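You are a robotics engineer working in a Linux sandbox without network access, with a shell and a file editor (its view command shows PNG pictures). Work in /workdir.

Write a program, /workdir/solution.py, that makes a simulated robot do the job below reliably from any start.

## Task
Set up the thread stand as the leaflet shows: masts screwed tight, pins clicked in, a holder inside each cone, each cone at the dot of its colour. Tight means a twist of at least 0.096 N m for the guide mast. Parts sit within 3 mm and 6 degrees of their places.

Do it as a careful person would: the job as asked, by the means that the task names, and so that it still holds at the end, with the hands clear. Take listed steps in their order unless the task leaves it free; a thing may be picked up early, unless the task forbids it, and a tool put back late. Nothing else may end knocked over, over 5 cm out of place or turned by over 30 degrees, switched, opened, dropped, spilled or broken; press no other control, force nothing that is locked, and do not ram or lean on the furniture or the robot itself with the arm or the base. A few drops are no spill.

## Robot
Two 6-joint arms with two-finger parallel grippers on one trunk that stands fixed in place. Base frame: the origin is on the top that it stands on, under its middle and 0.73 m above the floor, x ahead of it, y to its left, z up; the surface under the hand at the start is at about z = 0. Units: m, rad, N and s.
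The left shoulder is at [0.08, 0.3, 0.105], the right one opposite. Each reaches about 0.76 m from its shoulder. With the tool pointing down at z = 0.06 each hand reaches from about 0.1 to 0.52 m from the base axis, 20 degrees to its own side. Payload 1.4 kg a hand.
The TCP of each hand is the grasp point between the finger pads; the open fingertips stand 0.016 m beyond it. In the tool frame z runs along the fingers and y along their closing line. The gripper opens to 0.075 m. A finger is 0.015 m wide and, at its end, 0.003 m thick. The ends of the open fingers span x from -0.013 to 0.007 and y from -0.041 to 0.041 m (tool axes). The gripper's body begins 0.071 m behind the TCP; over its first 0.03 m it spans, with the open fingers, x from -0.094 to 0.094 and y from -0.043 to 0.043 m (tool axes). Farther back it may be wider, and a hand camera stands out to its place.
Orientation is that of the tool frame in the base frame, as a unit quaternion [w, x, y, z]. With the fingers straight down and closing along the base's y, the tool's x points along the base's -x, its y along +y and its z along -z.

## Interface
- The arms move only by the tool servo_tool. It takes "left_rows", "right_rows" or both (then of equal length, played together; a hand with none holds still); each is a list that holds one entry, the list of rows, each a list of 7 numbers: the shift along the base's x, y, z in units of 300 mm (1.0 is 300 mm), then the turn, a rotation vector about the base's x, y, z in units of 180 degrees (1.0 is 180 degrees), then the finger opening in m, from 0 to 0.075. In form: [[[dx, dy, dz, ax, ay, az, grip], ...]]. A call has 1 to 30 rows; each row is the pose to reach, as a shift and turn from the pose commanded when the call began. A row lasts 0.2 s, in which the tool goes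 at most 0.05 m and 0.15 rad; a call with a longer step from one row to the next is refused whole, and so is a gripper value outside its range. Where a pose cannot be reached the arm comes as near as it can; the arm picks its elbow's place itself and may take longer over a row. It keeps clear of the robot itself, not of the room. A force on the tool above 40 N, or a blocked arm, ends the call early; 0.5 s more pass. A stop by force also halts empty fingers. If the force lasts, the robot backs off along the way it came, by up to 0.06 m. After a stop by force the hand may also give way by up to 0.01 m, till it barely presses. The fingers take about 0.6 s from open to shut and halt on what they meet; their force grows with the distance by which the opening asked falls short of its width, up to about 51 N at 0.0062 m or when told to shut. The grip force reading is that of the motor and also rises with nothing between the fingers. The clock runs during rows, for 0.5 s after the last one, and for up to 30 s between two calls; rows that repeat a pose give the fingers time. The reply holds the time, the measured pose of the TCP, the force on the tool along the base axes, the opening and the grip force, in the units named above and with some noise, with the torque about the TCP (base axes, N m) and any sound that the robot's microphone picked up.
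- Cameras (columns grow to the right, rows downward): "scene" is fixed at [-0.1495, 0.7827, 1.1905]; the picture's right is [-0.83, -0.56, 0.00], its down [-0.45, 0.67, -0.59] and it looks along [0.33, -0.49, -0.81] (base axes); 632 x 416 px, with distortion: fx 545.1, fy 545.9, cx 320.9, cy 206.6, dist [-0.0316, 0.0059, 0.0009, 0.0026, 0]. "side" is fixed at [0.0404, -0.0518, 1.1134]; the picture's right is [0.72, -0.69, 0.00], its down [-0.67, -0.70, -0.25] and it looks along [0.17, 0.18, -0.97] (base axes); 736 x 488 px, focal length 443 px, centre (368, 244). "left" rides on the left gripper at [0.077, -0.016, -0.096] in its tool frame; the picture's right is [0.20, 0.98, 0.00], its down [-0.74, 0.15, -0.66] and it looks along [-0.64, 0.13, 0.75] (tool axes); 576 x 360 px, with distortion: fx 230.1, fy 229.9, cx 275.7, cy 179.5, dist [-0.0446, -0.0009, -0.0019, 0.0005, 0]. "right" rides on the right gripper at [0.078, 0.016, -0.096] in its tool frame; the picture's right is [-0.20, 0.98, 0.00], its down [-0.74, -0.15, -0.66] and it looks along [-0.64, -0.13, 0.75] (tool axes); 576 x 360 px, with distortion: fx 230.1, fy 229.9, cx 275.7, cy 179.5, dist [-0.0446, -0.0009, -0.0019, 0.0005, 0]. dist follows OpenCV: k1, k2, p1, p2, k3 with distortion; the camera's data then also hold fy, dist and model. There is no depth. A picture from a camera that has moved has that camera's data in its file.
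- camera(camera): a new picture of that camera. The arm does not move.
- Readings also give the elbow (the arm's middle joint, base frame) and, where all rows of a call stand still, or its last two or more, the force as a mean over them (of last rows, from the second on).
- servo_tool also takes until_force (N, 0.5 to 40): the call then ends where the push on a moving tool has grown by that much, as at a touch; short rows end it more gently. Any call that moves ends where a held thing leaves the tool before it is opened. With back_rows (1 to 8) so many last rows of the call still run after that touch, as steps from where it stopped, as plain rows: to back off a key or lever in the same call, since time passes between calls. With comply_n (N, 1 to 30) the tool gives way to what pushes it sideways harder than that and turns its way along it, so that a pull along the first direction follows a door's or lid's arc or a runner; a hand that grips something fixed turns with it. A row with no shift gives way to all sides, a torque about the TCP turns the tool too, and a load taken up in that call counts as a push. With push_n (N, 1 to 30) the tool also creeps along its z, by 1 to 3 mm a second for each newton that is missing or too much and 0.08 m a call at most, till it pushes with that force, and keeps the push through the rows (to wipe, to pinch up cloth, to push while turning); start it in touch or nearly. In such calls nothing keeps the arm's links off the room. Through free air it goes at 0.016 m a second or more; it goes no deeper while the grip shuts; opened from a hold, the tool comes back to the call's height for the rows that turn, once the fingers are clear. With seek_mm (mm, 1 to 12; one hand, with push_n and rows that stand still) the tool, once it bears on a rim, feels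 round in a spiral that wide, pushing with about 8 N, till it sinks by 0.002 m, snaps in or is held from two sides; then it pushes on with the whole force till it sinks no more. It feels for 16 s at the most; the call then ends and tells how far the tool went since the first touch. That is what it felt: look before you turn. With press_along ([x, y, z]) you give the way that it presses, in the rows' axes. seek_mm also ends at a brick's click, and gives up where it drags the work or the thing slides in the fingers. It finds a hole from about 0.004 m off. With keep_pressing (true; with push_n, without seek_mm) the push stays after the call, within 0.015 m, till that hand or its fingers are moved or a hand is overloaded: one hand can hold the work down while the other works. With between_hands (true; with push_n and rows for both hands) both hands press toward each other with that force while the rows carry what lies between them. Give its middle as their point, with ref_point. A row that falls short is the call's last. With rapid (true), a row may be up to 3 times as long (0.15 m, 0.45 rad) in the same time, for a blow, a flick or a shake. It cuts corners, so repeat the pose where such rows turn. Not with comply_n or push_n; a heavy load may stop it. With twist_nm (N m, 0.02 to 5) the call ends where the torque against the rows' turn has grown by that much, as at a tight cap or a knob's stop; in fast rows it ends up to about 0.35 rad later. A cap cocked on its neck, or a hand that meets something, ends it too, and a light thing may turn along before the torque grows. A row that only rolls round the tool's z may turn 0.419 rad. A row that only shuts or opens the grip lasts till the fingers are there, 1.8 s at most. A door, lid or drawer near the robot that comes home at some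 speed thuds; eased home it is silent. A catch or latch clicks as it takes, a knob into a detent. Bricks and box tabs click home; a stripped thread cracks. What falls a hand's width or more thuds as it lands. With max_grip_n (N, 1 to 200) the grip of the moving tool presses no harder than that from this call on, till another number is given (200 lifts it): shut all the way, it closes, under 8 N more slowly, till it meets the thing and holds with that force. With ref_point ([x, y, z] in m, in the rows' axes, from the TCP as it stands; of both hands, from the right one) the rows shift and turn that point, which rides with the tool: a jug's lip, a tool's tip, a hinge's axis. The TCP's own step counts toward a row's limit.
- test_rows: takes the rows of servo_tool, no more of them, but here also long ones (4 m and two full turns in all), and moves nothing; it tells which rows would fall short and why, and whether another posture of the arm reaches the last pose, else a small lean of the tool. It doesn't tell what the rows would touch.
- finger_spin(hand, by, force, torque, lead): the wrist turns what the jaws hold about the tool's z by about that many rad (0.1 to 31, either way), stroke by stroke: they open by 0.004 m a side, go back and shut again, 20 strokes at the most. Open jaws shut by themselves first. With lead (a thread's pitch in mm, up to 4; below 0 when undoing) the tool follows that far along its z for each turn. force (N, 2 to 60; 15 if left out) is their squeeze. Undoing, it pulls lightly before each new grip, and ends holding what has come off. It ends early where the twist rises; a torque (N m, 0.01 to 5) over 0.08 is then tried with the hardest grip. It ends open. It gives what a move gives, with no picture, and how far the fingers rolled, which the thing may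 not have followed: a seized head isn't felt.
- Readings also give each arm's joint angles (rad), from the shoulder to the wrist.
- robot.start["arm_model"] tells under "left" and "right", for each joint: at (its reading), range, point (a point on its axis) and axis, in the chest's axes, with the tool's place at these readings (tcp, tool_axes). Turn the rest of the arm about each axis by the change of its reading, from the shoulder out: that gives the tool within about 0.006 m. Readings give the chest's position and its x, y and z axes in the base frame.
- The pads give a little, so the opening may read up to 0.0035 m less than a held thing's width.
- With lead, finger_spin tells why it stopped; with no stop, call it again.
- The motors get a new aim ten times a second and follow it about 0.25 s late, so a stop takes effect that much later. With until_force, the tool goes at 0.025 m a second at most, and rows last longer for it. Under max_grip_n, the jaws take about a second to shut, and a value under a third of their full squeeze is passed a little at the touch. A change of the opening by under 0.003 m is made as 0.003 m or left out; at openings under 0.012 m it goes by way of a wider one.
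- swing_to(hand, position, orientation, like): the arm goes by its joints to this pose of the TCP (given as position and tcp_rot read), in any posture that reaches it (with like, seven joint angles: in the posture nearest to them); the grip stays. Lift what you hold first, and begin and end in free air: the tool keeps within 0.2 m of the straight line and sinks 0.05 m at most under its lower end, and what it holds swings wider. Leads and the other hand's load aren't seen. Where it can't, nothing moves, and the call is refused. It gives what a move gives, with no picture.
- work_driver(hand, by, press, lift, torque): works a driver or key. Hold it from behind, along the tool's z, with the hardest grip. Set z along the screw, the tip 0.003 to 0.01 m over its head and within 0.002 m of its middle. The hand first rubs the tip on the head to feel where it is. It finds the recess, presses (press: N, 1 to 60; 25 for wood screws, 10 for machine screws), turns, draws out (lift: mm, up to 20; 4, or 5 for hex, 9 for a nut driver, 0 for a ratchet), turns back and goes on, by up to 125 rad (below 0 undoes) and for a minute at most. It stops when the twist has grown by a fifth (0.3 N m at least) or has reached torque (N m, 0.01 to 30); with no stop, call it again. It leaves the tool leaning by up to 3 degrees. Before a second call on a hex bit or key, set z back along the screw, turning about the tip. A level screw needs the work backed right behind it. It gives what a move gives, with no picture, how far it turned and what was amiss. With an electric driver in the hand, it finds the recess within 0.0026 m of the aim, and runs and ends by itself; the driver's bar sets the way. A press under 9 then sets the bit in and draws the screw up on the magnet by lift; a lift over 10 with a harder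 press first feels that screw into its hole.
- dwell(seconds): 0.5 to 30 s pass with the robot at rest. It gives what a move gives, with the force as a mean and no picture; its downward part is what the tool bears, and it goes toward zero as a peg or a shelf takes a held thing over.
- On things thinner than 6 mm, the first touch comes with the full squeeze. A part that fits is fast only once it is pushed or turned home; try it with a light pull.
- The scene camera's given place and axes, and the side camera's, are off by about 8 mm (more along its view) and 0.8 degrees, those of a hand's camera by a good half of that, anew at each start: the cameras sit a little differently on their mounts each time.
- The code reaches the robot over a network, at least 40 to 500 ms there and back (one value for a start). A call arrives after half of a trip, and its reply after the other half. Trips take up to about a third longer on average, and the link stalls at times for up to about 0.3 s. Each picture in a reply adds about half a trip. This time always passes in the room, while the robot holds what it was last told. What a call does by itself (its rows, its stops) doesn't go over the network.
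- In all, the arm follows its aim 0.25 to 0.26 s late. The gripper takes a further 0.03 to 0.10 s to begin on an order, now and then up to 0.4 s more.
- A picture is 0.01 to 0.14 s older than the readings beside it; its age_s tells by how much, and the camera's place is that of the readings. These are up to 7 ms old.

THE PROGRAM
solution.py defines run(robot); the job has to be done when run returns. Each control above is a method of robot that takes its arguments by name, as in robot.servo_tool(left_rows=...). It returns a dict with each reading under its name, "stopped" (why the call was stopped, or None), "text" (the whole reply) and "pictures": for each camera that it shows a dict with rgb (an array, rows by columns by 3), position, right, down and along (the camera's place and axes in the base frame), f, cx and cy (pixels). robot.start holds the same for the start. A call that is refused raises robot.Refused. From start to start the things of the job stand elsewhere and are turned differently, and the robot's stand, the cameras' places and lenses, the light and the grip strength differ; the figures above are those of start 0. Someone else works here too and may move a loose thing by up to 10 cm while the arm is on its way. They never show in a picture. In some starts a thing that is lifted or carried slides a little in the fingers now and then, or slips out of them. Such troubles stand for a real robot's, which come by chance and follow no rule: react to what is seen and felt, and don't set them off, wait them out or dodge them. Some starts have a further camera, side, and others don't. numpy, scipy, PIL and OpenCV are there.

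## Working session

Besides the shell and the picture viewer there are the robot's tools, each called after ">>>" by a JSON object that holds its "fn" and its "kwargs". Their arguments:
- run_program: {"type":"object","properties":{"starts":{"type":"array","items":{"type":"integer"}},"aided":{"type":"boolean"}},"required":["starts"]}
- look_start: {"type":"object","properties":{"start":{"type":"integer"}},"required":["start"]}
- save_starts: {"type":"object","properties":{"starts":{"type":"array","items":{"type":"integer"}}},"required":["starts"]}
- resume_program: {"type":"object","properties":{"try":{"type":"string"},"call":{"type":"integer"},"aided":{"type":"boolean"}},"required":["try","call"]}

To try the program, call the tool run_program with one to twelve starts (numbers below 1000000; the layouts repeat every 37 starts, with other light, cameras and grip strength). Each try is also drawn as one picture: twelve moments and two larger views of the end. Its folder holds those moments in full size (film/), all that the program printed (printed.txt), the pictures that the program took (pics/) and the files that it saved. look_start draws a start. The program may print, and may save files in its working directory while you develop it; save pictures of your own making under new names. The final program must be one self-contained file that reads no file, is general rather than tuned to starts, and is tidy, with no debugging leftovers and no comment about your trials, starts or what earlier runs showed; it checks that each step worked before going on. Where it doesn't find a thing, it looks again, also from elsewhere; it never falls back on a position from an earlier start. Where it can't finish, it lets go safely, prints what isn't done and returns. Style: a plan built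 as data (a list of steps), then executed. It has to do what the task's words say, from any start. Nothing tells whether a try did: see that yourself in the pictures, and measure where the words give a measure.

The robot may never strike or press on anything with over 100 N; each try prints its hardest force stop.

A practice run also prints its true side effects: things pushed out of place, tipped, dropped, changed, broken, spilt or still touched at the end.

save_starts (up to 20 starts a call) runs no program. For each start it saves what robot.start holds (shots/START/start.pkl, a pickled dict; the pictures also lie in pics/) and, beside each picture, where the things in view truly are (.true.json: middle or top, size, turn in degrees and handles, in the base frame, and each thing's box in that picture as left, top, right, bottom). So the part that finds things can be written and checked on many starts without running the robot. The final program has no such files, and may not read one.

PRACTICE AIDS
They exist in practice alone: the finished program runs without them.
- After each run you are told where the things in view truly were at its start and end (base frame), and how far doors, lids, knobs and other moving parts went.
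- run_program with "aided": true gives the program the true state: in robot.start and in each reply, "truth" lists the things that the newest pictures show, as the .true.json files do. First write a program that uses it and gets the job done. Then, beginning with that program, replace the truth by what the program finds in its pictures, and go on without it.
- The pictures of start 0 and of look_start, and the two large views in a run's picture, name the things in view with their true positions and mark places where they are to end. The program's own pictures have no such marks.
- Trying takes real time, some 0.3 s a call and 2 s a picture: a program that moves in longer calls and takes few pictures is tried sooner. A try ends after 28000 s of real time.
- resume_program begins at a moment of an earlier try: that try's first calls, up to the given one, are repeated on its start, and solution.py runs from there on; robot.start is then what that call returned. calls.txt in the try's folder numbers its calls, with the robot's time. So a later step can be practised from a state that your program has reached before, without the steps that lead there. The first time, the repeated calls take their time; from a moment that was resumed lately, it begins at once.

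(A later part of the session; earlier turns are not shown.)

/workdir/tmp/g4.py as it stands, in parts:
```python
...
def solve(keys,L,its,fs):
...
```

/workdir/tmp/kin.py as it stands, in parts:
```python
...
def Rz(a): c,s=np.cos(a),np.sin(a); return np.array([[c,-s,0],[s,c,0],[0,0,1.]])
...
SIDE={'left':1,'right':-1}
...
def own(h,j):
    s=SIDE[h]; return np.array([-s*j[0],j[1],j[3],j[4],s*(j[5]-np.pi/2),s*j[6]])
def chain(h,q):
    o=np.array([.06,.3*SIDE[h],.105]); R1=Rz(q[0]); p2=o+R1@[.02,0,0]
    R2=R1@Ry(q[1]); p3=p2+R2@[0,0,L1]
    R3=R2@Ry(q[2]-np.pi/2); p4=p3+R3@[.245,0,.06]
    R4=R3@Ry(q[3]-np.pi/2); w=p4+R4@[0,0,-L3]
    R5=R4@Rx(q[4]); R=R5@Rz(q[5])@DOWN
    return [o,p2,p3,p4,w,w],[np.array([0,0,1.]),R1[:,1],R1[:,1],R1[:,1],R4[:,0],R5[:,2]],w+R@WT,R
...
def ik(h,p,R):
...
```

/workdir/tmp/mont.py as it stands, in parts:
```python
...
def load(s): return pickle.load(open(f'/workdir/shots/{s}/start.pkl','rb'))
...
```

```bash
cd /workdir; cat solution.py | tail -60; python -c "
import pickle
s=pickle.load(open('shots/12/start.pkl','rb'))
print(s.keys())
print(s['text'])
print(s['arm_model'])
"; cat shots/12/pics/*scene*.true.json | head -c 2500; ls runs/005_start12 runs/005_start12/pics | head -30
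```

```text
    """tool leaning outward (deg) in the arm's plane, yaw relative to radial"""
    a=np.arctan2(p[1]-.3*SIDE[h],p[0]-.06)
    return Rz(a)@Ry(-rad(lean))@Rz(rad(yaw))@DOWN
class X:
    def __init__(s,robot):
        s.r=robot; s.last=robot.start; s.g={h:robot.start[h+'_grip_width'] for h in SIDE}; s.log=[]; s.moves=[]
        s.cmd={h:s.pose(h) for h in SIDE}
    def pose(s,h): return np.array(s.last[h+'_position']),q2R(s.last[h+'_tcp_rot'])
    def q(s,h): return own(h,s.last[h+'_joint angles'])
    def rows(s,h,poses,g=None,**kw):
        if g is not None: s.g[h]=g
        for i in range(0,len(poses),30):
            p0,R0=s.cmd[h]; part=poses[i:i+30]
            rows=[[float(v) for v in (*((p-p0)/.3),*(rv(R@R0.T)/np.pi),s.g[h])] for p,R in part]
            s.last=s.r.servo_tool(**{h+'_rows':[rows]},**kw); s.cmd[h]=part[-1]
            s.moves.append((h,s.cmd[h],{k:v for k,v in s.last.items() if k not in('pictures',)}))
            if s.last['stopped'] or 'out of reach' in s.last['text']:
                print('!!',s.last['stopped'],[l for l in s.last['text'].split('\n') if 'reach' in l]); s.cmd[h]=s.pose(h); break
        return s.last
    def goq(s,h,q,g=None,hold=0,**kw):
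        q0=ik(h,*s.cmd[h]); n=1
        while True:
            P=[fk(h,q0+(q-q0)*k/n) for k in range(n+1)]
            if all(np.linalg.norm(a[0]-b[0])<.04 and np.linalg.norm(rv(a[1]@b[1].T))<.13 for a,b in zip(P,P[1:])): break
            n+=1
        return s.rows(h,P[1:]+[P[-1]]*hold,g,**kw)
    def go(s,h,p,R,g=None,**kw):
        q=ik(h,p,R)
        if margin(q)<0.0: print('skip',h,p,q); return None
        return s.goq(h,q,g,**kw)
    def line(s,h,p,R,g=None,step=.03,hold=0,**kw):
        p0,R0=s.cmd[h]; d=np.array(p)-p0; v=rv(R@R0.T); n=int(max(1,np.ceil(np.linalg.norm(d)/step),np.ceil(np.linalg.norm(v)/.12)))
        P=[(p0+d*k/n,ex(v*k/n)@R0) for k in range(1,n+1)]
        return s.rows(h,P+[P[-1]]*hold,g,**kw)
    def pic(s,c,tag=''):
        r=s.r.camera(camera=c); r['tag']=tag; r['cam']=c; r['read']={k:v for k,v in s.last.items() if k not in('pictures','truth')}; r['cmd']=dict(s.cmd); s.log.append(r); return r
    def save(s): pickle.dump(s.log,open('log.pkl','wb')); pickle.dump(s.moves,open('moves.pkl','wb'))
def run(robot):
    x=X(robot)
    for h in SIDE: x.line(h,x.pose(h)[0]+[-.03,0,.05],tool(h,x.pose(h)[0],12))
    pl=np.array([.29,.13,.125]); x.go('left',[.29,.16,.17],tool('left',[.29,.16,.17],10))
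    pr=np.array([.27,-.14,.17]); Rr=Rz(rad(90))@Ry(-rad(35))@DOWN; print(ik('right',pr,Rr)); x.go('right',pr,Rr,hold=1)
    for yaw in (0,-45,-90,-135):
        x.go('left',pl,Rz(rad(yaw))@DOWN,hold=1); x.pic('right',f'hand{yaw}')
    x.go('left',pl,Rz(rad(-90))@DOWN,g=0.,hold=4); x.pic('right','shut')
    x.go('left',[.3,.2,.19],tool('left',[.3,.2,.19],15),g=.075); x.go('left',[.33,.33,.19],tool('left',[.33,.33,.19],15))
    p=np.array([.3,-.05,.19]); x.go('right',p,tool('right',p,15))
    for h,p in (('right',[.30,-.03,.075]),('left',[.30,.11,.075])):
        if h=='left': x.go('left',[.3,.15,.19],tool('left',[.3,.15,.19],15))
        x.go(h,p,DOWN,hold=1)
        for g in (.075,.05,.03,.015,0.):
            x.go(h,p,DOWN,g=g,hold=4); x.pic(h,f'g{g}')
        x.go(h,p,DOWN,g=.075,hold=2)
        if h=='right':
            for p,l,yw in (([.37,-.1,.06],0,-40),([.355,-.11,.06],0,-100),([.34,-.22,.065],0,0),([.34,-.22,.12],0,0),([.45,-.14,.11],15,-20),([.47,-.23,.115],15,0),([.47,-.15,.2],25,0),([.5,-.03,.19],28,-20),([.49,-.03,.245],42,-30),([.47,.05,.24],45,-30),([.3,-.2,.2],20,0)):
                if x.go(h,p,tool(h,p,l,yw),hold=1): x.pic(h,'close')
        else:
            for p,l,yw in (([.3,.12,.19],15,0),([.45,.12,.22],25,20),([.5,.12,.26],42,20),([.40,.26,.16],12,0),([.37,.36,.15],5,0)):
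                if x.go(h,p,tool(h,p,l,yw),hold=1): x.pic(h,'close')
    x.save()
dict_keys(['stopped', 'text', 't', 'left_position', 'left_tcp_rot', 'left_ft_force', 'left_moment', 'left_grip_width', 'left_grasp_force', 'left_joint angles', 'left_elbow', 'right_position', 'right_tcp_rot', 'right_ft_force', 'right_moment', 'right_grip_width', 'right_grasp_force', 'right_joint angles', 'right_elbow', 'chest position', 'chest axes', 'pictures', 'arm_model'])
t: 0.0
left_position: [0.3977, 0.2937, 0.1116]
left_tcp_rot: [-0.006, -0.002, 1.0, -0.006]
left_ft_force: [0.1, -0.5, 0.2]
left_moment: [-0.01, -0.01, -0.02]
left_grip_width: 0.0749
left_grasp_force: 0.1
left_joint angles: [0.01, 0.44, 0.0, 1.34, 1.372, 1.559, 0.014]
left_elbow: [0.1929, 0.2989, 0.344]
right_position: [0.3981, -0.2947, 0.1236]
right_tcp_rot: [-0.007, 0.003, 1.0, 0.005]
right_ft_force: [-1.0, 0.3, 0.1]
right_moment: [0.01, -0.02, 0.03]
right_grip_width: 0.0749
right_grasp_force: 0.0
right_joint angles: [0.009, 0.447, 0.0, 1.285, 1.426, 1.56, 0.014]
right_elbow: [0.1938, -0.2991, 0.343]
chest position: [0.0, 0.0002, 0.105]
chest axes: [[1.0, 0.0, 0.0], [0.0, 1.0, 0.0], [0.0, 0.0, 1.0]]
{'left': {'at': [0.01012, 0.44052, 0.0, 1.34111, 1.37218, 1.55788, 0.01379], 'range': [[-2.58309, 3.01942], [-1.53589, 2.05949], [0.0, 0.0], [0.03491, 3.05433], [-1.53589, 1.53589], [0.03491, 3.10669], [-2.05949, 2.05949]], 'point': [[0.06, 0.3, -0.0409], [0.08, 0.2998, 0.0], [0.08, 0.2998, 0.0], [0.1926, 0.2986, 0.2388], [0.4447, 0.2961, 0.2463], [0.4833, 0.2957, 0.1718], [0.4434, 0.2957, 0.137]], 'axis': [[0.0, 0.0, -1.0], [0.0101, 1.0, 0.0], [0.0, 0.0, 0.0], [0.0101, 1.0, 0.0], [0.0101, 1.0, 0.0], [0.9999, -0.0101, -0.0121], [0.0122, 0.0128, 0.9998]], 'slides': [False, False, False, False, False, False, False], 'tcp': [0.3978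, 0.2938, 0.0065], 'tool_axes': [[-0.9999, -0.0038, 0.0122], [-0.004, 0.9999, -0.0127], [-0.0122, -0.0128, -0.9998]]}, 'right': {'at': [0.00908, 0.44663, 0.0, 1.28456, 1.42506, 1.56102, 0.01396], 'range': [[-2.58309, 3.01942], [-1.53589, 2.05949], [0.0, 0.0], [0.03491, 3.05433], [-1.53589, 1.53589], [0.03491, 3.10669], [-2.05949, 2.05949]], 'point': [[0.06, -0.3, -0.0409], [0.08, -0.2998, 0.0], [0.08, -0.2998, 0.0], [0.194, -0.2988, 0.2381], [0.4454, -0.2965, 0.2583], [0.4838, -0.2961, 0.1837], [0.4438, -0.2962, 0.149]], 'axis': [[0.0, 0.0, 1.0], [-0.0091, 1.0, 0.0], [0.0, 0.0, 0.0], [-0.0091, 1.0, 0.0], [-0.0091, 1.0, 0.0], [-0.9999, -0.0091, 0.0146], [-0.0147, 0.0097, -0.9998]], 'slides': [False, False, False, False, False, False, False], 'tcp': [0.3979, -0.2947, 0.0187], 'tool_axes': [[-0.9999, 0.0049, 0.0148], [0.005, 0.9999, 0.0097], [-0.0147, 0.0097, -0.9998]]}}
{"time_s": 0.0, "things": [{"name": "thread stand base", "centre": [0.29, 0.04, 0.025], "size": [0.36, 0.12, 0.032], "yaw": -90.0, "tilt": 0, "foot_top_z": [0.009, 0.041], "box": [288, 183, 420, 274]}, {"name": "cone holder", "centre": [0.117, -0.201, 0.014], "size": [0.026, 0.026, 0.028], "yaw": -143.0, "tilt": 0, "foot_top_z": [0.0, 0.028], "box": [461, 213, 472, 227]}, {"name": "thread cone", "centre": [0.396, 0.262, 0.052], "size": [0.048, 0.048, 0.085], "yaw": -15.0, "tilt": 0, "foot_top_z": [0.009, 0.094], "box": [254, 233, 274, 266]}, {"name": "cone holder", "centre": [0.226, -0.25, 0.023], "size": [0.026, 0.026, 0.028], "yaw": -1.0, "tilt": 0, "foot_top_z": [0.009, 0.037], "box": [441, 181, 451, 193]}, {"name": "thread cone", "centre": [0.291, 0.422, 0.052], "size": [0.048, 0.048, 0.085], "yaw": 86.0, "tilt": 0, "foot_top_z": [0.009, 0.094], "box": [227, 300, 250, 333]}, {"name": "cone holder", "centre":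 [0.133, -0.389, 0.014], "size": [0.026, 0.026, 0.028], "yaw": 141.0, "tilt": 0, "foot_top_z": [0.0, 0.028]}, {"name": "thread cone", "centre": [0.269, 0.325, 0.052], "size": [0.048, 0.048, 0.085], "yaw": -27.0, "tilt": 0, "foot_top_z": [0.009, 0.094], "box": [268, 280, 289, 313]}, {"name": "cone holder", "centre": [0.322, -0.217, 0.023], "size": [0.026, 0.026, 0.028], "yaw": -171.0, "tilt": 0, "foot_top_z": [0.009, 0.037], "box": [407, 169, 416, 182]}, {"name": "thread cone", "centre": [0.417, 0.428, 0.052], "size": [0.048, 0.048, 0.085], "yaw": -114.0, "tilt": 0, "foot_top_z": [0.009, 0.094], "box": [192, 267, 215, 300]}, {"name": "cone holder", "centre": [0.308, -0.31, 0.023], "size": [0.026, 0.026, 0.028], "yaw": -3.0, "tilt": 0, "foot_top_z": [0.009, 0.037], "box": [431, 156, 441, 168]}, {"name": "thread cone", "centre": [0.35, 0.355, 0.052], "size": [0.048, 0.048, 0.085], "yaw": -90.0, "tilt": 0, "foot_top_z": [0.009, 0.094], "box": [235, 266, 256, 300]}, {"name": "thread guide bar", "centre": [0.41, 0.04, 0.021], "size": [0.33, 0.016, 0.008], "yaw": -90.0, "tilt": 0, "foot_top_z": [0.017, 0.025], "box": [275, 174, 368, 242]}, {"name": "spool pin", "centre": [0.44, -0.185, 0.043], "size": [0.008, 0.008, 0.068], "yaw": -90.0, "tilt": 0, "foot_top_z": [0.009, 0.077], "box": [372, 146, 375, 162]}, {"name": "spool pin", "centre": [0.44, -0.23, 0.043], "size": [0.008, 0.008, 0.068], "yaw": -90.0, "tilt": 0, "foot_top_z": [0.009, 0.077], "box": [382, 138, 386, 155]}, {"name": "spool pin", "centre": [0.44, -0.275, 0.043], "size": [0.008, 0.008, 0.068runs/005_start12:
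calls.txt
film
film.png
log.pkl
moves.pkl
pics
printed.txt
solution.py

runs/005_start12/pics:
000_left.json
000_left.png
000_right.json
000_right.png
000_scene.json
000_scene.png
000_side.json
000_side.png
007_right.json
007_right.png
009_right.json
009_right.png
012_right.json
012_right.png
014_right.json
014_right.png
017_right.json
017_right.png
024_right.json
```

```bash
cd /workdir; python - <<'E'
import pickle,cv2,numpy as np
L=pickle.load(open('runs/005_start12/log.pkl','rb'))
import os
os.makedirs('tmp/p5',exist_ok=True)
print([ (i,r['cam'],r['tag']) for i,r in enumerate(L)])
ims=[cv2.cvtColor(L[i]['pictures'][L[i]['cam']]['rgb'],cv2.COLOR_RGB2BGR) for i in (10,12,14,15,17,19)]
ims=[cv2.resize(i,None,fx=1.3,fy=1.3,interpolation=cv2.INTER_CUBIC) for i in ims]
cv2.imwrite('tmp/m.png',np.vstack([np.hstack(ims[i:i+2]) for i in (0,2,4)]))
E
```

```text
[(0, 'right', 'hand0'), (1, 'right', 'hand-45'), (2, 'right', 'hand-90'), (3, 'right', 'hand-135'), (4, 'right', 'shut'), (5, 'right', 'g0.075'), (6, 'right', 'g0.05'), (7, 'right', 'g0.03'), (8, 'right', 'g0.015'), (9, 'right', 'g0.0'), (10, 'right', 'close'), (11, 'right', 'close'), (12, 'right', 'close'), (13, 'right', 'close'), (14, 'right', 'close'), (15, 'right', 'close'), (16, 'right', 'close'), (17, 'right', 'close'), (18, 'right', 'close'), (19, 'right', 'close'), (20, 'left', 'g0.075'), (21, 'left', 'g0.05'), (22, 'left', 'g0.03'), (23, 'left', 'g0.015'), (24, 'left', 'g0.0'), (25, 'left', 'close'), (26, 'left', 'close'), (27, 'left', 'close'), (28, 'left', 'close'), (29, 'left', 'close')]
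```

View /workdir/tmp/m.png

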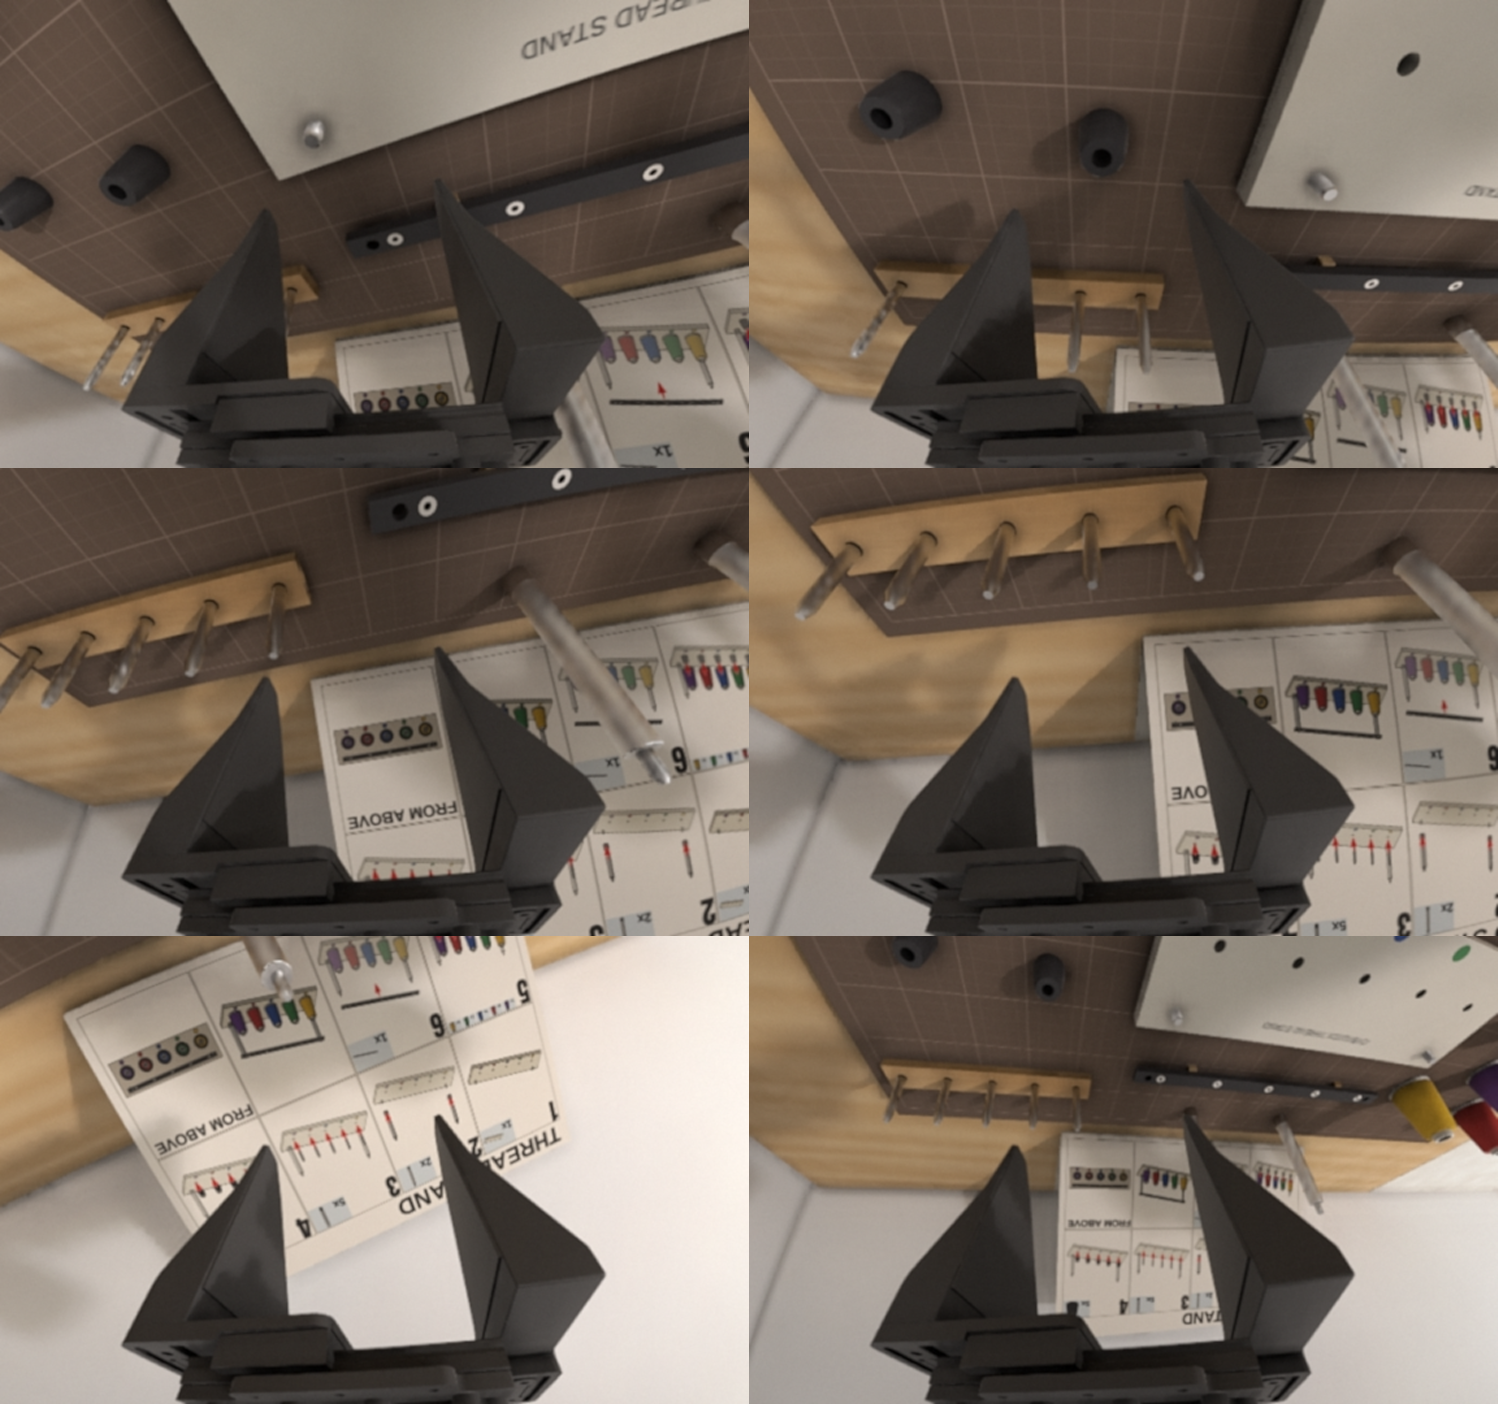

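```bash
cd /workdir; cat > tmp/a1.py <<'E'
from cal0 import *
import json,glob
for run in ('004_start12','004_start13','004_start49'):
    M=pickle.load(open(f'runs/{run}/moves.pkl','rb'))
    if run.endswith('12'): print(M[5][2]['text']); print(M[-1][2]['text'])
    for h in SIDE:
        E=[];T=[]
        for hh,cmd,r in M:
            if hh!=h: continue
            q=own(h,r[h+'_joint angles']); P,A,p,R=chain(h,q); J=np.array([np.r_[np.cross(a,p-c),a] for a,c in zip(A,P)]).T
            E.append(ik(h,*cmd)-q); T.append(J.T@np.r_[r[h+'_ft_force'],r[h+'_moment']])
        E=np.array(E);T=np.array(T); out=[]
        for j in range(6):
            k,b=np.polyfit(E[:,j],T[:,j],1); out.append((round(k,1),round(b/k*1000,1),round(np.std(T[:,j]-k*E[:,j]-b)/abs(k)*1000,1)))
        print(run,h,[tuple(map(float,o)) for o in out],(np.median(abs(E),0)*1000).round(1))
for S in range(40):
    s=pickle.load(open(f'shots/{S}/start.pkl','rb')); T=json.load(open(glob.glob(f'shots/{S}/pics/*scene*.true.json')[0]))['things']
    g=lambda n:[t for t in T if t['name']==n]
    b=g('thread guide bar'); p=g('spool pin'); pl=g('thread stand base')[0]
    if S%1==0: print(S,s['arm_model']['left']['point'][0],'plate',pl['centre'][:2],pl['yaw'],'bar',b and (b[0]['centre'][:2],b[0]['yaw']),'pin',[x['centre'][:2] for x in p[:1]+p[-1:]])
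E
cd tmp; sed -i 's#runs/#/workdir/runs/#; s#shots/#/workdir/shots/#g' a1.py; python a1.py
```

```text
t: 10.6
left_position: [0.3977, 0.2935, 0.1116]
left_tcp_rot: [-0.006, -0.002, 1.0, -0.006]
left_ft_force: [0.2, -0.4, -0.4]
left_moment: [-0.01, -0.02, 0.0]
left_grip_width: 0.0749
left_grasp_force: 0.0
left_joint angles: [0.01, 0.44, 0.0, 1.34, 1.372, 1.557, 0.014]
left_elbow: [0.1929, 0.2989, 0.344]
right_position: [0.2646, 0.0291, 0.1139]
right_tcp_rot: [0.069, 0.025, 0.992, 0.098]
right_ft_force: [3.5, 5.4, 1.9]
right_moment: [0.0, 0.09, -0.04]
right_grip_width: 0.0749
right_grasp_force: 0.1
right_joint angles: [0.92, 0.309, 0.0, 1.515, 1.077, 1.569, 0.972]
right_elbow: [0.121, -0.2199, 0.3559]
right joints allow a turn about the tool's z of: [1.047, -3.142]
chest position: [0.0, 0.0002, 0.105]
chest axes: [[1.0, 0.0, 0.0], [0.0, 1.0, 0.0], [0.0, 0.0, 1.0]]
t: 182.0
left_position: [0.3681, 0.2917, 0.1761]
left_tcp_rot: [0.118, 0.011, 0.993, -0.006]
left_ft_force: [0.0, 0.8, 2.5]
left_moment: [-0.09, -0.04, -0.03]
left_grip_width: 0.0749
left_grasp_force: 0.1
left_joint angles: [0.021, 0.106, 0.0, 1.496, 1.304, 1.56, 0.0]
left_elbow: [0.108, 0.2991, 0.368]
right_position: [0.3668, -0.2942, 0.174]
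right_tcp_rot: [0.095, -0.006, 0.995, 0.0]
right_ft_force: [2.2, 0.5, 0.9]
right_moment: [-0.06, 0.04, 0.01]
right_grip_width: 0.0749
right_grasp_force: 0.1
right_joint angles: [0.019, 0.143, 0.0, 1.459, 1.347, 1.573, 0.007]
right_elbow: [0.1179, -0.299, 0.3661]
left joints allow a turn about the tool's z of: [2.094, -2.094]
chest position: [0.0, 0.0002, 0.105]
chest axes: [[1.0, 0.0, 0.0], [0.0, 1.0, 0.0], [0.0, 0.0, 1.0]]
004_start12 left [(-23.7, -0.6, 9.9), (4.2, 44.6, 152.1), (-76.3, -2.2, 8.6), (16.1, 15.2, 51.5), (-0.2, 1.4, 824.0), (-5.1, 2.4, 22.0)] [ 6.7 10.5 11.3  9.9 11.2 16.6]
004_start12 right [(-34.1, 1.8, 5.8), (22.5, 2.7, 26.8), (-80.0, 2.9, 12.2), (34.3, -2.4, 28.0), (-6.3, 0.7, 18.8), (-5.3, -1.1, 16.5)] [2.6 8.6 9.5 6.7 3.8 5.7]
004_start13 left [(-24.4, -1.4, 10.4), (13.3, -9.6, 39.5), (-68.5, 1.7, 9.7), (20.3, -4.4, 35.7), (-8.3, 5.5, 18.9), (-2.3, -20.2, 37.3)] [ 4.9 12.5 14.  12.8  9.1 11.6]
004_start13 right [(-44.5, -1.2, 4.7), (29.2, 3.7, 24.1), (-101.5, 1.4, 8.2), (69.6, 1.2, 14.3), (0.3, -70.7, 345.0), (-4.6, -1.0, 17.2)] [ 1.8 12.4 10.6  9.4  7.2  4.7]
004_start49 left [(-33.1, 0.3, 6.0), (6.4, 33.5, 94.7), (-68.7, -1.6, 10.2), (32.2, 9.5, 22.1), (-1.9, -7.2, 93.9), (-5.4, -3.8, 18.4)] [ 5.5  9.9 14.2 10.9 11.4 13.6]
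004_start49 right [(-38.8, -0.1, 5.3), (29.4, 3.2, 19.7), (-98.7, -1.8, 7.1), (53.0, 4.8, 17.5), (-6.0, -2.5, 22.6), (-6.7, 0.6, 11.5)] [ 3.1 11.1 12.6  7.2  4.8  6.9]
0 [0.06, 0.3, -0.0409] plate [0.24, 0.04] -90.0 bar ([0.36, 0.04], -90.0) pin [[0.39, -0.185], [0.39, -0.32]]
1 [0.06, 0.3, -0.0409] plate [0.242, 0.136] -90.0 bar ([0.362, 0.136], -90.0) pin [[0.392, -0.089], [0.392, -0.224]]
2 [0.06, 0.3, -0.0409] plate [0.29, 0.09] -90.0 bar ([0.41, 0.09], -90.0) pin [[0.44, -0.135], [0.44, -0.27]]
3 [0.06, 0.3, -0.0409] plate [0.29, -0.21] -90.0 bar ([0.41, -0.21], -90.0) pin [[0.44, -0.435], [0.44, -0.57]]
4 [0.06, 0.3, -0.0409] plate [0.29, -0.11] -90.0 bar ([0.41, -0.11], -90.0) pin [[0.44, -0.335], [0.44, -0.47]]
5 [0.06, 0.3, -0.0409] plate [0.29, 0.09] -90.0 bar ([0.41, 0.09], -90.0) pin [[0.44, -0.135], [0.44, -0.27]]
6 [0.06, 0.3, -0.0409] plate [0.29, 0.04] -90.0 bar ([0.41, 0.04], -90.0) pin [[0.44, -0.185], [0.44, -0.32]]
7 [0.06, 0.3, -0.0409] plate [0.29, 0.09] -90.0 bar ([0.41, 0.09], -90.0) pin [[0.44, -0.135], [0.44, -0.27]]
8 [0.06, 0.3, -0.0409] plate [0.258, 0.257] 92.0 bar ([0.41, 0.19], -90.0) pin [[0.44, -0.035], [0.44, -0.17]]
9 [0.06, 0.3, -0.0409] plate [0.201, 0.067] -89.0 bar ([0.358, 0.085], -90.0) pin [[0.387, -0.14], [0.386, -0.275]]
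10 [0.06, 0.3, -0.0409] plate [0.29, -0.11] -90.0 bar ([0.41, -0.11], -90.0) pin [[0.44, -0.335], [0.44, -0.47]]
11 [0.06, 0.3, -0.0409] plate [0.288, -0.111] -91.0 bar ([0.408, -0.113], -91.0) pin [[0.435, -0.338], [0.433, -0.473]]
12 [0.06, 0.3, -0.0409] plate [0.29, 0.04] -90.0 bar ([0.41, 0.04], -90.0) pin [[0.44, -0.185], [0.44, -0.32]]
13 [0.06, 0.3, -0.0409] plate [0.29, 0.09] -90.0 bar ([0.41, 0.09], -90.0) pin [[0.44, -0.135], [0.44, -0.27]]
14 [0.06, 0.3, -0.0409] plate [0.29, -0.21] -90.0 bar ([0.41, -0.21], -90.0) pin [[0.44, -0.435], [0.44, -0.57]]
15 [0.06, 0.3, -0.0409] plate [0.28, 0.019] -88.0 bar ([0.4, 0.023], -88.0) pin [[0.436, -0.201], [0.44, -0.336]]
16 [0.06, 0.3, -0.0409] plate [0.29, 0.09] -90.0 bar ([0.41, 0.09], -90.0) pin [[0.44, -0.135], [0.44, -0.27]]
17 [0.06, 0.3, -0.0409] plate [0.24, 0.09] -90.0 bar ([0.36, 0.09], -90.0) pin [[0.39, -0.135], [0.39, -0.27]]
18 [0.06, 0.3, -0.0409] plate [0.24, 0.14] -90.0 bar ([0.36, 0.14], -90.0) pin [[0.39, -0.085], [0.39, -0.22]]
19 [0.06, 0.3, -0.0409] plate [0.24, 0.14] -90.0 bar ([0.36, 0.14], -90.0) pin [[0.39, -0.085], [0.39, -0.22]]
20 [0.06, 0.3, -0.0409] plate [0.293, 0.072] 96.0 bar ([0.41, 0.09], -90.0) pin [[0.44, -0.135], [0.44, -0.27]]
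21 [0.06, 0.3, -0.0409] plate [0.254, -0.012] 85.0 bar ([0.405, -0.027], -92.0) pin [[0.428, -0.253], [0.425, -0.388]]
22 [0.06, 0.3, -0.0409] plate [0.29, -0.11] -90.0 bar ([0.41, -0.11], -90.0) pin [[0.44, -0.335], [0.44, -0.47]]
23 [0.06, 0.3, -0.0409] plate [0.242, 0.081] -91.0 bar ([0.362, 0.079], -91.0) pin [[0.388, -0.146], [0.386, -0.281]]
24 [0.06, 0.3, -0.0409] plate [0.29, -0.11] -90.0 bar ([0.41, -0.11], -90.0) pin [[0.44, -0.335], [0.44, -0.47]]
25 [0.06, 0.3, -0.0409] plate [0.29, 0.14] -90.0 bar ([0.41, 0.14], -90.0) pin [[0.44, -0.085], [0.44, -0.22]]
26 [0.06, 0.3, -0.0409] plate [0.244, 0.13] 90.0 bar ([0.41, 0.14], -90.0) pin [[0.44, -0.085], [0.44, -0.22]]
27 [0.06, 0.3, -0.0409] plate [0.285, 0.078] -90.0 bar ([0.405, 0.078], -90.0) pin [[0.435, -0.147], [0.435, -0.282]]
28 [0.06, 0.3, -0.0409] plate [0.298, 0.079] -90.0 bar ([0.418, 0.079], -90.0) pin [[0.449, -0.146], [0.449, -0.281]]
29 [0.06, 0.3, -0.0409] plate [0.29, -0.11] -90.0 bar ([0.41, -0.11], -90.0) pin [[0.44, -0.335], [0.44, -0.47]]
30 [0.06, 0.3, -0.0409] plate [0.29, -0.11] -90.0 bar ([0.41, -0.11], -90.0) pin [[0.44, -0.335], [0.44, -0.47]]
31 [0.06, 0.3, -0.0409] plate [0.241, 0.029] -89.0 bar ([0.36, 0.032], -89.0) pin [[0.395, -0.193], [0.398, -0.328]]
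32 [0.06, 0.3, -0.0409] plate [0.292, 0.091] -90.0 bar ([0.412, 0.091], -90.0) pin [[0.443, -0.134], [0.443, -0.269]]
33 [0.06, 0.3, -0.0409] plate [0.29, 0.09] -90.0 bar ([0.41, 0.09], -90.0) pin [[0.44, -0.135], [0.44, -0.27]]
34 [0.06, 0.3, -0.0409] plate [0.253, -0.106] 67.0 bar ([0.41, -0.11], -90.0) pin [[0.44, -0.335], [0.44, -0.47]]
35 [0.06, 0.3, -0.0409] plate [0.298, 0.082] -100.0 bar ([0.41, 0.09], -90.0) pin [[0.44, -0.135], [0.44, -0.27]]
36 [0.06, 0.3, -0.0409] plate [0.266, 0.052] -74.0 bar ([0.41, 0.09], -90.0) pin [[0.44, -0.135], [0.44, -0.27]]
37 [0.06, 0.3, -0.0409] plate [0.24, 0.04] -90.0 bar ([0.36, 0.04], -90.0) pin [[0.39, -0.185], [0.39, -0.32]]
38 [0.06, 0.3, -0.0409] plate [0.242, 0.136] -90.0 bar ([0.362, 0.136], -90.0) pin [[0.392, -0.089], [0.392, -0.224]]
39 [0.06, 0.3, -0.0409] plate [0.29, 0.09] -90.0 bar ([0.41, 0.09], -90.0) pin [[0.44, -0.135], [0.44, -0.27]]
```

```bash
cd /workdir; cat > tmp/a2.py <<'E'
from cal0 import *
for run in ('004_start12','004_start13'):
    M=pickle.load(open(f'/workdir/runs/{run}/moves.pkl','rb'))
    for h in ['right']:
        E=[];F=[];JJ=[]
        for hh,cmd,r in M:
            if hh!=h: continue
            q=own(h,r[h+'_joint angles']); P,A,p,R=chain(h,q); J=np.array([np.r_[np.cross(a,p-c),a] for a,c in zip(A,P)]).T
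            E.append(ik(h,*cmd)-q); F.append(np.r_[r[h+'_ft_force'],r[h+'_moment']]); JJ.append(J)
        E=np.array(E);F=np.array(F);JJ=np.array(JJ); T=np.einsum('nij,ni->nj',JJ,F)
        print(np.linalg.lstsq(E,T,rcond=None)[0].T.round(1))
        for lam in (0,.01,.03,.05,.1,.2):
          for w in (1,.3,.1,.03):
            W=np.diag([1,1,1,w,w,w])
            X=np.array([W@np.linalg.solve(W@J@J.T@W+lam**2*np.eye(6),W@J)*e for J,e in zip(JJ,E)])
            S=np.array([1,1,1,20,20,20])
            k=np.linalg.lstsq((X*S[:,None]).reshape(-1,6),(F*S).ravel(),rcond=None)[0]
            res=(F-X@k).std(0)
            if w in(1,.1): print(lam,w,k.round(1),res.round(2))
        print(F.std(0))
        print(np.c_[E[-30:]*1000,F[-30:]].round(2)[::2])
E
cd tmp; python a2.py
```

```text
[[-28.9   3.4   1.9   6.    7.4   3.2]
 [-16.1   6.7 -41.9  -4.8   4.    1.2]
 [-13.8  56.1 -62.4  -6.3  14.8   9. ]
 [ -3.4  52.3 -33.3  -4.7  10.8   7.6]
 [-12.7   0.7   2.9   2.9  -4.1   2. ]
 [ -0.6   2.   -2.6  -2.1   0.6  -4.9]]
0 1 [ 3.6 -2.1 -1.2 -2.3 -5.8 -3.2] [2.78 3.32 2.02 0.05 0.04 0.03]
0 0.1 [ 3.6 -2.1 -1.2 -2.3 -5.8 -3.2] [2.78 3.32 2.02 0.05 0.04 0.03]
0.01 1 [ 3.6 -2.1 -1.3 -2.3 -5.8 -3.2] [2.78 3.32 2.02 0.05 0.04 0.03]
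0.01 0.1 [ 3.5 -2.2 -1.4 -2.4 -5.9 -3.3] [2.77 3.32 2.02 0.05 0.04 0.03]
0.03 1 [ 3.6 -2.1 -1.5 -2.4 -5.8 -3.2] [2.77 3.32 2.02 0.05 0.04 0.03]
0.03 0.1 [ 3.1 -2.9 -3.1 -2.8 -6.7 -3.6] [2.75 3.29 2.   0.05 0.04 0.03]
0.05 1 [ 3.5 -2.3 -2.  -2.5 -5.8 -3.3] [2.77 3.31 2.01 0.05 0.04 0.03]
0.05 0.1 [ 2.1 -4.3 -7.7 -2.3 -8.2 -4.2] [2.69 3.22 1.95 0.06 0.05 0.03]
0.1 1 [ 3.1 -2.4 -6.  -2.3 -6.1 -3.5] [2.74 3.27 1.96 0.05 0.04 0.03]
0.1 0.1 [ -3.3  -7.3 -45.1   4.4 -14.3  -7. ] [2.39 2.83 1.66 0.07 0.06 0.03]
0.2 1 [   1.3    1.  -102.1   -3.1   -7.    -4. ] [2.3  2.71 1.35 0.07 0.05 0.04]
0.2 0.1 [ -20.9  -24.1 -169.7  -21.1  -34.6  -17.8] [2.07 2.44 1.48 0.04 0.04 0.03]
[2.8758 3.453  2.1125 0.044  0.0466 0.0401]
[[ -6.59 -14.91   7.1   -6.59  -3.8    7.71   3.3    4.6    1.8    0.     0.06   0.02]
 [ -3.44  -8.05  -3.38  -2.98  -3.8    4.57   1.5    0.1   -0.6    0.02   0.04   0.05]
 [ -1.87  -4.44 -10.86   0.9   -3.8    3.    -2.3   -2.    -2.7    0.04   0.02   0.  ]
 [ -1.87  -4.09 -17.34   7.02  -3.8    3.    -2.4   -2.    -2.5    0.06  -0.01  -0.01]
 [ -1.87  -3.66  -8.94   7.19  -3.8    3.    -1.5   -3.1   -2.7    0.03  -0.01  -0.05]
 [ -1.87  -3.15 -17.66  13.4   -3.8    3.    -1.6   -1.9   -1.7    0.    -0.02  -0.01]
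 [ -1.87  -3.15  -8.66   6.4   -3.8    3.     1.1    0.5   -0.7    0.02   0.04  -0.02]
 [ -1.87  -3.66   0.06   0.19  -3.8    3.     1.6    2.     0.7   -0.02   0.01  -0.02]
 [ -1.87  -2.09   4.66  -6.98  -3.8    3.     3.4    4.3    1.9   -0.02   0.04   0.02]
 [ -1.87  -2.44   8.14  -9.1   -3.8    3.     2.6    4.1    1.8   -0.01   0.05  -0.02]
 [ -1.87  -2.72  11.5   -9.18  -3.8    3.     1.7    3.4    1.9   -0.02   0.08   0.04]
 [ -3.87  -2.93   8.75  -8.23  -3.8    3.     2.5    4.6    1.9   -0.01   0.1   -0.02]
 [ -3.87  -2.93   1.75  -4.23  -3.8    3.     4.3    3.8    1.5    0.01   0.09  -0.01]
 [ -1.87  -2.72  -6.5    1.82  -3.8    3.     1.6    2.4    0.1    0.     0.    -0.01]
 [  1.46 -19.7   23.47  -5.24  -4.8    3.    -1.3   -2.4   -1.1    0.08  -0.06   0.  ]]
[[-37.6   0.2   1.5   2.5   9.3   2.1]
 [  5.5   3.9 -49.9   4.    1.7  -2.8]
 [ -2.9  45.3 -72.5  -1.7   1.1  -9.6]
 [  2.8  49.7 -45.7  -2.6   1.4  -5.2]
 [-15.2  -0.5   2.4   3.   -0.4   3.8]
 [  2.8   2.   -1.7  -3.3  -0.5  -4.8]]
0 1 [-1.4 -1.7 -2.2 -0.7 -4.9 -3.2] [3.09 4.17 2.29 0.06 0.05 0.03]
0 0.1 [-1.4 -1.7 -2.2 -0.7 -4.9 -3.2] [3.09 4.17 2.29 0.06 0.05 0.03]
0.01 1 [-1.4 -1.7 -2.3 -0.7 -4.9 -3.2] [3.09 4.17 2.29 0.06 0.05 0.03]
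0.01 0.1 [-1.4 -1.9 -2.6 -0.6 -5.  -3.2] [3.09 4.16 2.29 0.06 0.05 0.03]
0.03 1 [-1.3 -1.9 -2.8 -0.6 -4.9 -3.2] [3.09 4.16 2.29 0.06 0.05 0.03]
0.03 0.1 [-1.6 -3.2 -6.3  0.7 -5.6 -3.7] [3.03 4.09 2.27 0.07 0.05 0.03]
0.05 1 [-1.2 -2.2 -4.1 -0.5 -4.9 -3.3] [3.08 4.15 2.28 0.06 0.05 0.03]
0.05 0.1 [ -2.4  -4.8 -16.3   5.7  -6.8  -4.5] [2.88 3.89 2.21 0.08 0.06 0.03]
0.1 1 [ -0.9  -2.6 -12.7   0.3  -5.1  -3.7] [3.01 4.06 2.2  0.07 0.06 0.03]
0.1 0.1 [ -8.2  -6.  -86.3  25.9 -11.3  -7.9] [2.24 3.04 1.72 0.1  0.07 0.03]
0.2 1 [  -0.3   -6.  -106.5   -9.1   -5.7   -4.9] [2.6  3.51 1.66 0.1  0.06 0.04]
0.2 0.1 [ -27.2  -34.2 -247.4   -6.1  -26.3  -18.6] [1.97 2.62 1.59 0.06 0.04 0.03]
[3.2866 4.4465 2.4733 0.043  0.0498 0.0408]
[[ -1.76 -24.1    4.33  -7.64   5.2    0.87   3.4    7.3    2.    -0.05   0.    -0.02]
 [ -1.18 -14.52 -11.98  -2.91   5.2   -0.72  -0.3   -0.7   -1.5   -0.04  -0.02   0.  ]
 [  0.11 -10.69 -13.95   3.24   5.2   -2.    -1.6   -2.3   -3.2   -0.02  -0.05   0.02]
 [  0.11  -8.67 -16.47   9.73   5.2   -2.    -2.3   -1.8   -3.7    0.    -0.08   0.02]
 [  0.11  -6.49 -18.25  12.34   5.2   -2.    -1.8   -1.6   -2.8    0.06  -0.06  -0.01]
 [ -0.89  -4.16  -5.33   8.08   5.2   -2.    -3.5   -3.2   -3.3    0.06  -0.07   0.  ]
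 [ -0.89  -4.16  -2.33   1.08   5.2   -2.    -1.    -0.6   -0.3    0.02  -0.05   0.03]
 [  0.11  -6.49   9.75  -8.66   5.2   -2.     1.8    2.4    1.5   -0.05   0.05   0.  ]
 [  0.11  -8.67  14.53 -13.27   5.2   -2.     2.8    4.2    3.6   -0.05   0.01   0.06]
 [  0.11  -8.69   5.05  -8.76   5.2   -2.     3.7    4.5    1.    -0.07   0.01   0.02]
 [  0.11 -10.58  15.3  -11.13   5.2   -2.     2.2    4.2    3.    -0.05  -0.01   0.02]
 [  0.11 -12.33  15.31 -13.39   5.2   -2.     4.7    4.7    3.1   -0.05   0.02   0.02]
 [  0.11 -12.33   5.31  -3.39   5.2   -2.     3.2    3.3    1.5   -0.01   0.02   0.  ]
 [  0.11 -10.58  -5.7    4.87   5.2   -2.     2.2    2.8   -0.4    0.    -0.01   0.  ]
 [ -1.87  -3.58 -24.27  -1.62   2.2   -2.    -0.1   -0.8   -1.6   -0.07   0.06   0.  ]]
```

```bash
cd /workdir; cat > tmp/a2.py <<'E'
from cal0 import *
for run in ('004_start12','004_start13','004_start49'):
    M=pickle.load(open(f'/workdir/runs/{run}/moves.pkl','rb'))
    for h in ['right','left']:
        E=[];F=[];JJ=[]
        for hh,cmd,r in M:
            if hh!=h: continue
            q=own(h,r[h+'_joint angles']); P,A,p,R=chain(h,q); J=np.array([np.r_[np.cross(a,p-c),a] for a,c in zip(A,P)]).T
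            E.append(ik(h,*cmd)-q); F.append(np.r_[r[h+'_ft_force'],r[h+'_moment']]); JJ.append(J)
        E=np.array(E);F=np.array(F);JJ=np.array(JJ)
        for name,fn,Y in (('pinv',lambda J:np.linalg.pinv(J[:3].T),F[:,:3]),('3',lambda J:np.c_[np.linalg.inv(J[:3,:3].T),np.zeros((3,3))],F[:,:3]),('rot3',lambda J:np.c_[np.zeros((3,3)),np.linalg.inv(J[3:,3:].T)],F[:,3:]),('rotp',lambda J:np.linalg.pinv(J[3:].T),F[:,3:])):
            X=np.array([fn(J)*e for J,e in zip(JJ,E)])
            k=np.linalg.lstsq(X.reshape(-1,6),Y.ravel(),rcond=None)[0]
            print(run,h,name,k.round(1),(Y-X@k).std(0).round(3),Y.std(0).round(2))
E
cd tmp; python a2.py
```

```text
004_start12 right pinv [ -23.8  -20.6 -134.2   -5.7   13.5 -120.7] [2.006 2.442 1.545] [2.88 3.45 2.11]
004_start12 right 3 [-33.5 -22.6 -44.3   0.    0.    0. ] [1.873 2.329 2.451] [2.88 3.45 2.11]
004_start12 right rot3 [ 0.   0.   0.  -4.6 -6.1 -3.3] [0.026 0.027 0.027] [0.04 0.05 0.04]
004_start12 right rotp [  1.1  -0.2  -2.2 -15.5  -6.2  -5.7] [0.026 0.027 0.027] [0.04 0.05 0.04]
004_start12 left pinv [ -27.7  -29.7 -129.3  -10.2    8.2  -26.7] [1.363 1.319 1.287] [2.44 2.6  2.75]
004_start12 left 3 [-22.5 -12.3 -48.5   0.    0.    0. ] [1.471 1.518 2.208] [2.44 2.6  2.75]
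004_start12 left rot3 [ 0.   0.   0.  -2.3 -5.1 -2.9] [0.038 0.032 0.032] [0.07 0.06 0.06]
004_start12 left rotp [-3.2  3.2 -1.  -8.5 -5.5 -5.5] [0.039 0.03  0.027] [0.07 0.06 0.06]
004_start13 right pinv [ -47.8  -13.7 -180.8   24.2   16.7   37.6] [1.86  2.574 1.441] [3.29 4.45 2.47]
004_start13 right 3 [-40.9 -15.8 -65.5   0.    0.    0. ] [1.729 2.376 2.651] [3.29 4.45 2.47]
004_start13 right rot3 [ 0.  -0.   0.  -4.2 -4.9 -3.7] [0.025 0.027 0.025] [0.04 0.05 0.04]
004_start13 right rotp [  2.3   0.1  -0.6 -13.1  -4.9  -6.3] [0.025 0.028 0.026] [0.04 0.05 0.04]
004_start13 left pinv [ -35.   -21.5 -107.7   -7.8   -4.    -6.6] [1.694 1.248 1.458] [2.59 2.12 2.68]
004_start13 left 3 [-20.4  -8.1 -43.8   0.    0.    0. ] [1.832 1.237 2.247] [2.59 2.12 2.68]
004_start13 left rot3 [ 0.   0.   0.  -3.4 -4.3 -2.8] [0.024 0.036 0.028] [0.05 0.06 0.05]
004_start13 left rotp [ -2.6   2.5  -0.5 -10.8  -4.3  -4.8] [0.025 0.034 0.027] [0.05 0.06 0.05]
004_start49 right pinv [ -32.6  -19.8 -171.3   -2.3    5.7 -137.8] [1.422 1.839 1.251] [2.96 3.6  2.31]
004_start49 right 3 [-43.1  -5.9 -67.2   0.    0.    0. ] [1.463 2.003 2.211] [2.96 3.6  2.31]
004_start49 right rot3 [ 0.   0.   0.  -4.3 -5.  -3.5] [0.023 0.026 0.026] [0.04 0.04 0.04]
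004_start49 right rotp [  1.1  -1.4  -0.8 -12.9  -5.   -6. ] [0.023 0.026 0.026] [0.04 0.04 0.04]
004_start49 left pinv [ -43.7  -30.  -112.6   -3.4   -5.7  -18.2] [1.619 1.65  1.391] [2.45 2.63 2.68]
004_start49 left 3 [-30.1 -23.5 -38.8   0.    0.    0. ] [1.486 1.488 2.553] [2.45 2.63 2.68]
004_start49 left rot3 [ 0.   0.   0.  -3.1 -4.6 -2.6] [0.029 0.028 0.023] [0.06 0.05 0.05]
004_start49 left rotp [-3.4  0.2 -0.5 -9.7 -4.9 -4.5] [0.031 0.029 0.022] [0.06 0.05 0.05]
```

```bash
cd /workdir; cat > tmp/a2.py <<'E'
from cal0 import *
for run in ('004_start12','004_start13'):
    M=pickle.load(open(f'/workdir/runs/{run}/moves.pkl','rb'))
    for h in ['right','left']:
        E=[];F=[];JJ=[];Q=[]
        for hh,cmd,r in M:
            if hh!=h: continue
            q=own(h,r[h+'_joint angles']); P,A,p,R=chain(h,q); J=np.array([np.r_[np.cross(a,p-c),a] for a,c in zip(A,P)]).T
            E.append(ik(h,*cmd)-q); F.append(np.r_[r[h+'_ft_force'],r[h+'_moment']]); JJ.append((J,P,A,p,R)); Q.append(q)
        E=np.array(E);F=np.array(F);Q=np.array(Q)
        Fl=np.array([np.r_[Rz(-q[0])@f[:3],Rz(-q[0])@f[3:]] for q,f in zip(Q,F)])
        k=np.linalg.lstsq(np.c_[E,np.ones(len(E))],Fl,rcond=None)[0]; print(run,h); print(k.T.round(1)); print((Fl-np.c_[E,np.ones(len(E))]@k).std(0).round(3))
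        for name,pt in (('p4',lambda P,p:P[3]),('w',lambda P,p:P[4])):
            X=np.array([np.linalg.inv(np.array([np.cross(a,pt(P,p)-c) for a,c in zip(A[:3],P)]))*e[:3] for (J,P,A,p,R),e in zip(JJ,E)]); Y=F[:,:3]
            k=np.linalg.lstsq(X.reshape(-1,3),Y.ravel(),rcond=None)[0]
            print(name,k.round(1),(Y-X@k).std(0).round(3),Y.std(0).round(2))
E
cd tmp; python a2.py
```

```text
004_start12 right
[[  54.1 -214.8  157.5   13.4    7.   -22.3    0.7]
 [ -78.5    1.     9.1   19.9   14.4   20.6   -0.1]
 [  79.2  -20.8  131.1   14.7   13.9    3.5    0.3]
 [  -0.5   -0.3   -0.1   -0.7   -5.6    0.1    0. ]
 [   0.6    0.1   -0.7   -5.2   -0.6    0.4    0. ]
 [  -0.1    0.1   -0.6   -0.6   -1.2   -3.5   -0. ]]
[2.331 0.54  1.217 0.022 0.028 0.026]
p4 [-32.7 -50.4 -22.1] [1.551 1.868 1.449] [2.88 3.45 2.11]
w [-34.1 -49.  -30.5] [1.574 1.915 1.735] [2.88 3.45 2.11]
004_start12 left
[[  -5.2 -107.1  166.2   49.3  -34.8  -44.3   -0.3]
 [ -91.     5.3   10.2    5.9   12.4  -10.7    0. ]
 [ -14.5   53.9  180.8   -7.9  -15.7  -19.9   -0.4]
 [  -0.8   -0.7   -0.7    0.    -5.1    0.8   -0. ]
 [  -0.2    1.1   -0.2   -2.8   -0.    -0.7   -0. ]
 [  -1.7   -0.3   -0.6   -0.2   -0.7   -3.     0. ]]
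[1.454 0.635 1.055 0.028 0.035 0.026]
p4 [-18.  -18.8 -31.7] [1.272 1.378 1.45 ] [2.44 2.6  2.75]
w [-20.4 -20.5 -40.2] [1.313 1.372 1.309] [2.44 2.6  2.75]
004_start13 right
[[ -45.6 -208.3  203.1   -7.   -15.4   10.     0.2]
 [ -94.7   -4.9    9.3   16.5   24.8   16.3    0. ]
 [  17.2  -14.9  143.3  -11.6  -29.7   34.8    0.3]
 [   0.3    0.2    0.2   -0.1   -4.1    1.1   -0. ]
 [  -1.4   -0.    -0.2   -4.4   -1.    -0.1    0. ]
 [   0.4    0.2    0.2   -0.2   -0.8   -3.4    0. ]]
[2.22  0.521 1.152 0.023 0.028 0.026]
p4 [-37.  -37.3 -23.8] [1.249 1.608 1.164] [3.29 4.45 2.47]
w [-39.2 -41.4 -36.6] [1.305 1.652 1.477] [3.29 4.45 2.47]
004_start13 left
[[  84.3 -153.    81.6  -29.6  -15.    63.     0. ]
 [ -86.8   -6.6   -4.8    8.9   -6.2    6.9   -0.1]
 [  52.7  -18.1  128.7  -35.7    2.4   25.4    0.3]
 [  -1.2   -0.7    0.3    0.6   -3.9    0.2    0. ]
 [   1.8    0.6   -0.5   -4.1   -0.1    0.7    0. ]
 [  -1.7    0.5    0.9    0.2   -0.9   -2.8    0. ]]
[1.496 0.665 1.082 0.018 0.034 0.023]
p4 [-21.4 -33.  -30.2] [1.372 1.046 1.077] [2.59 2.12 2.68]
w [-24.2 -29.  -37.7] [1.475 1.063 1.243] [2.59 2.12 2.68]
```

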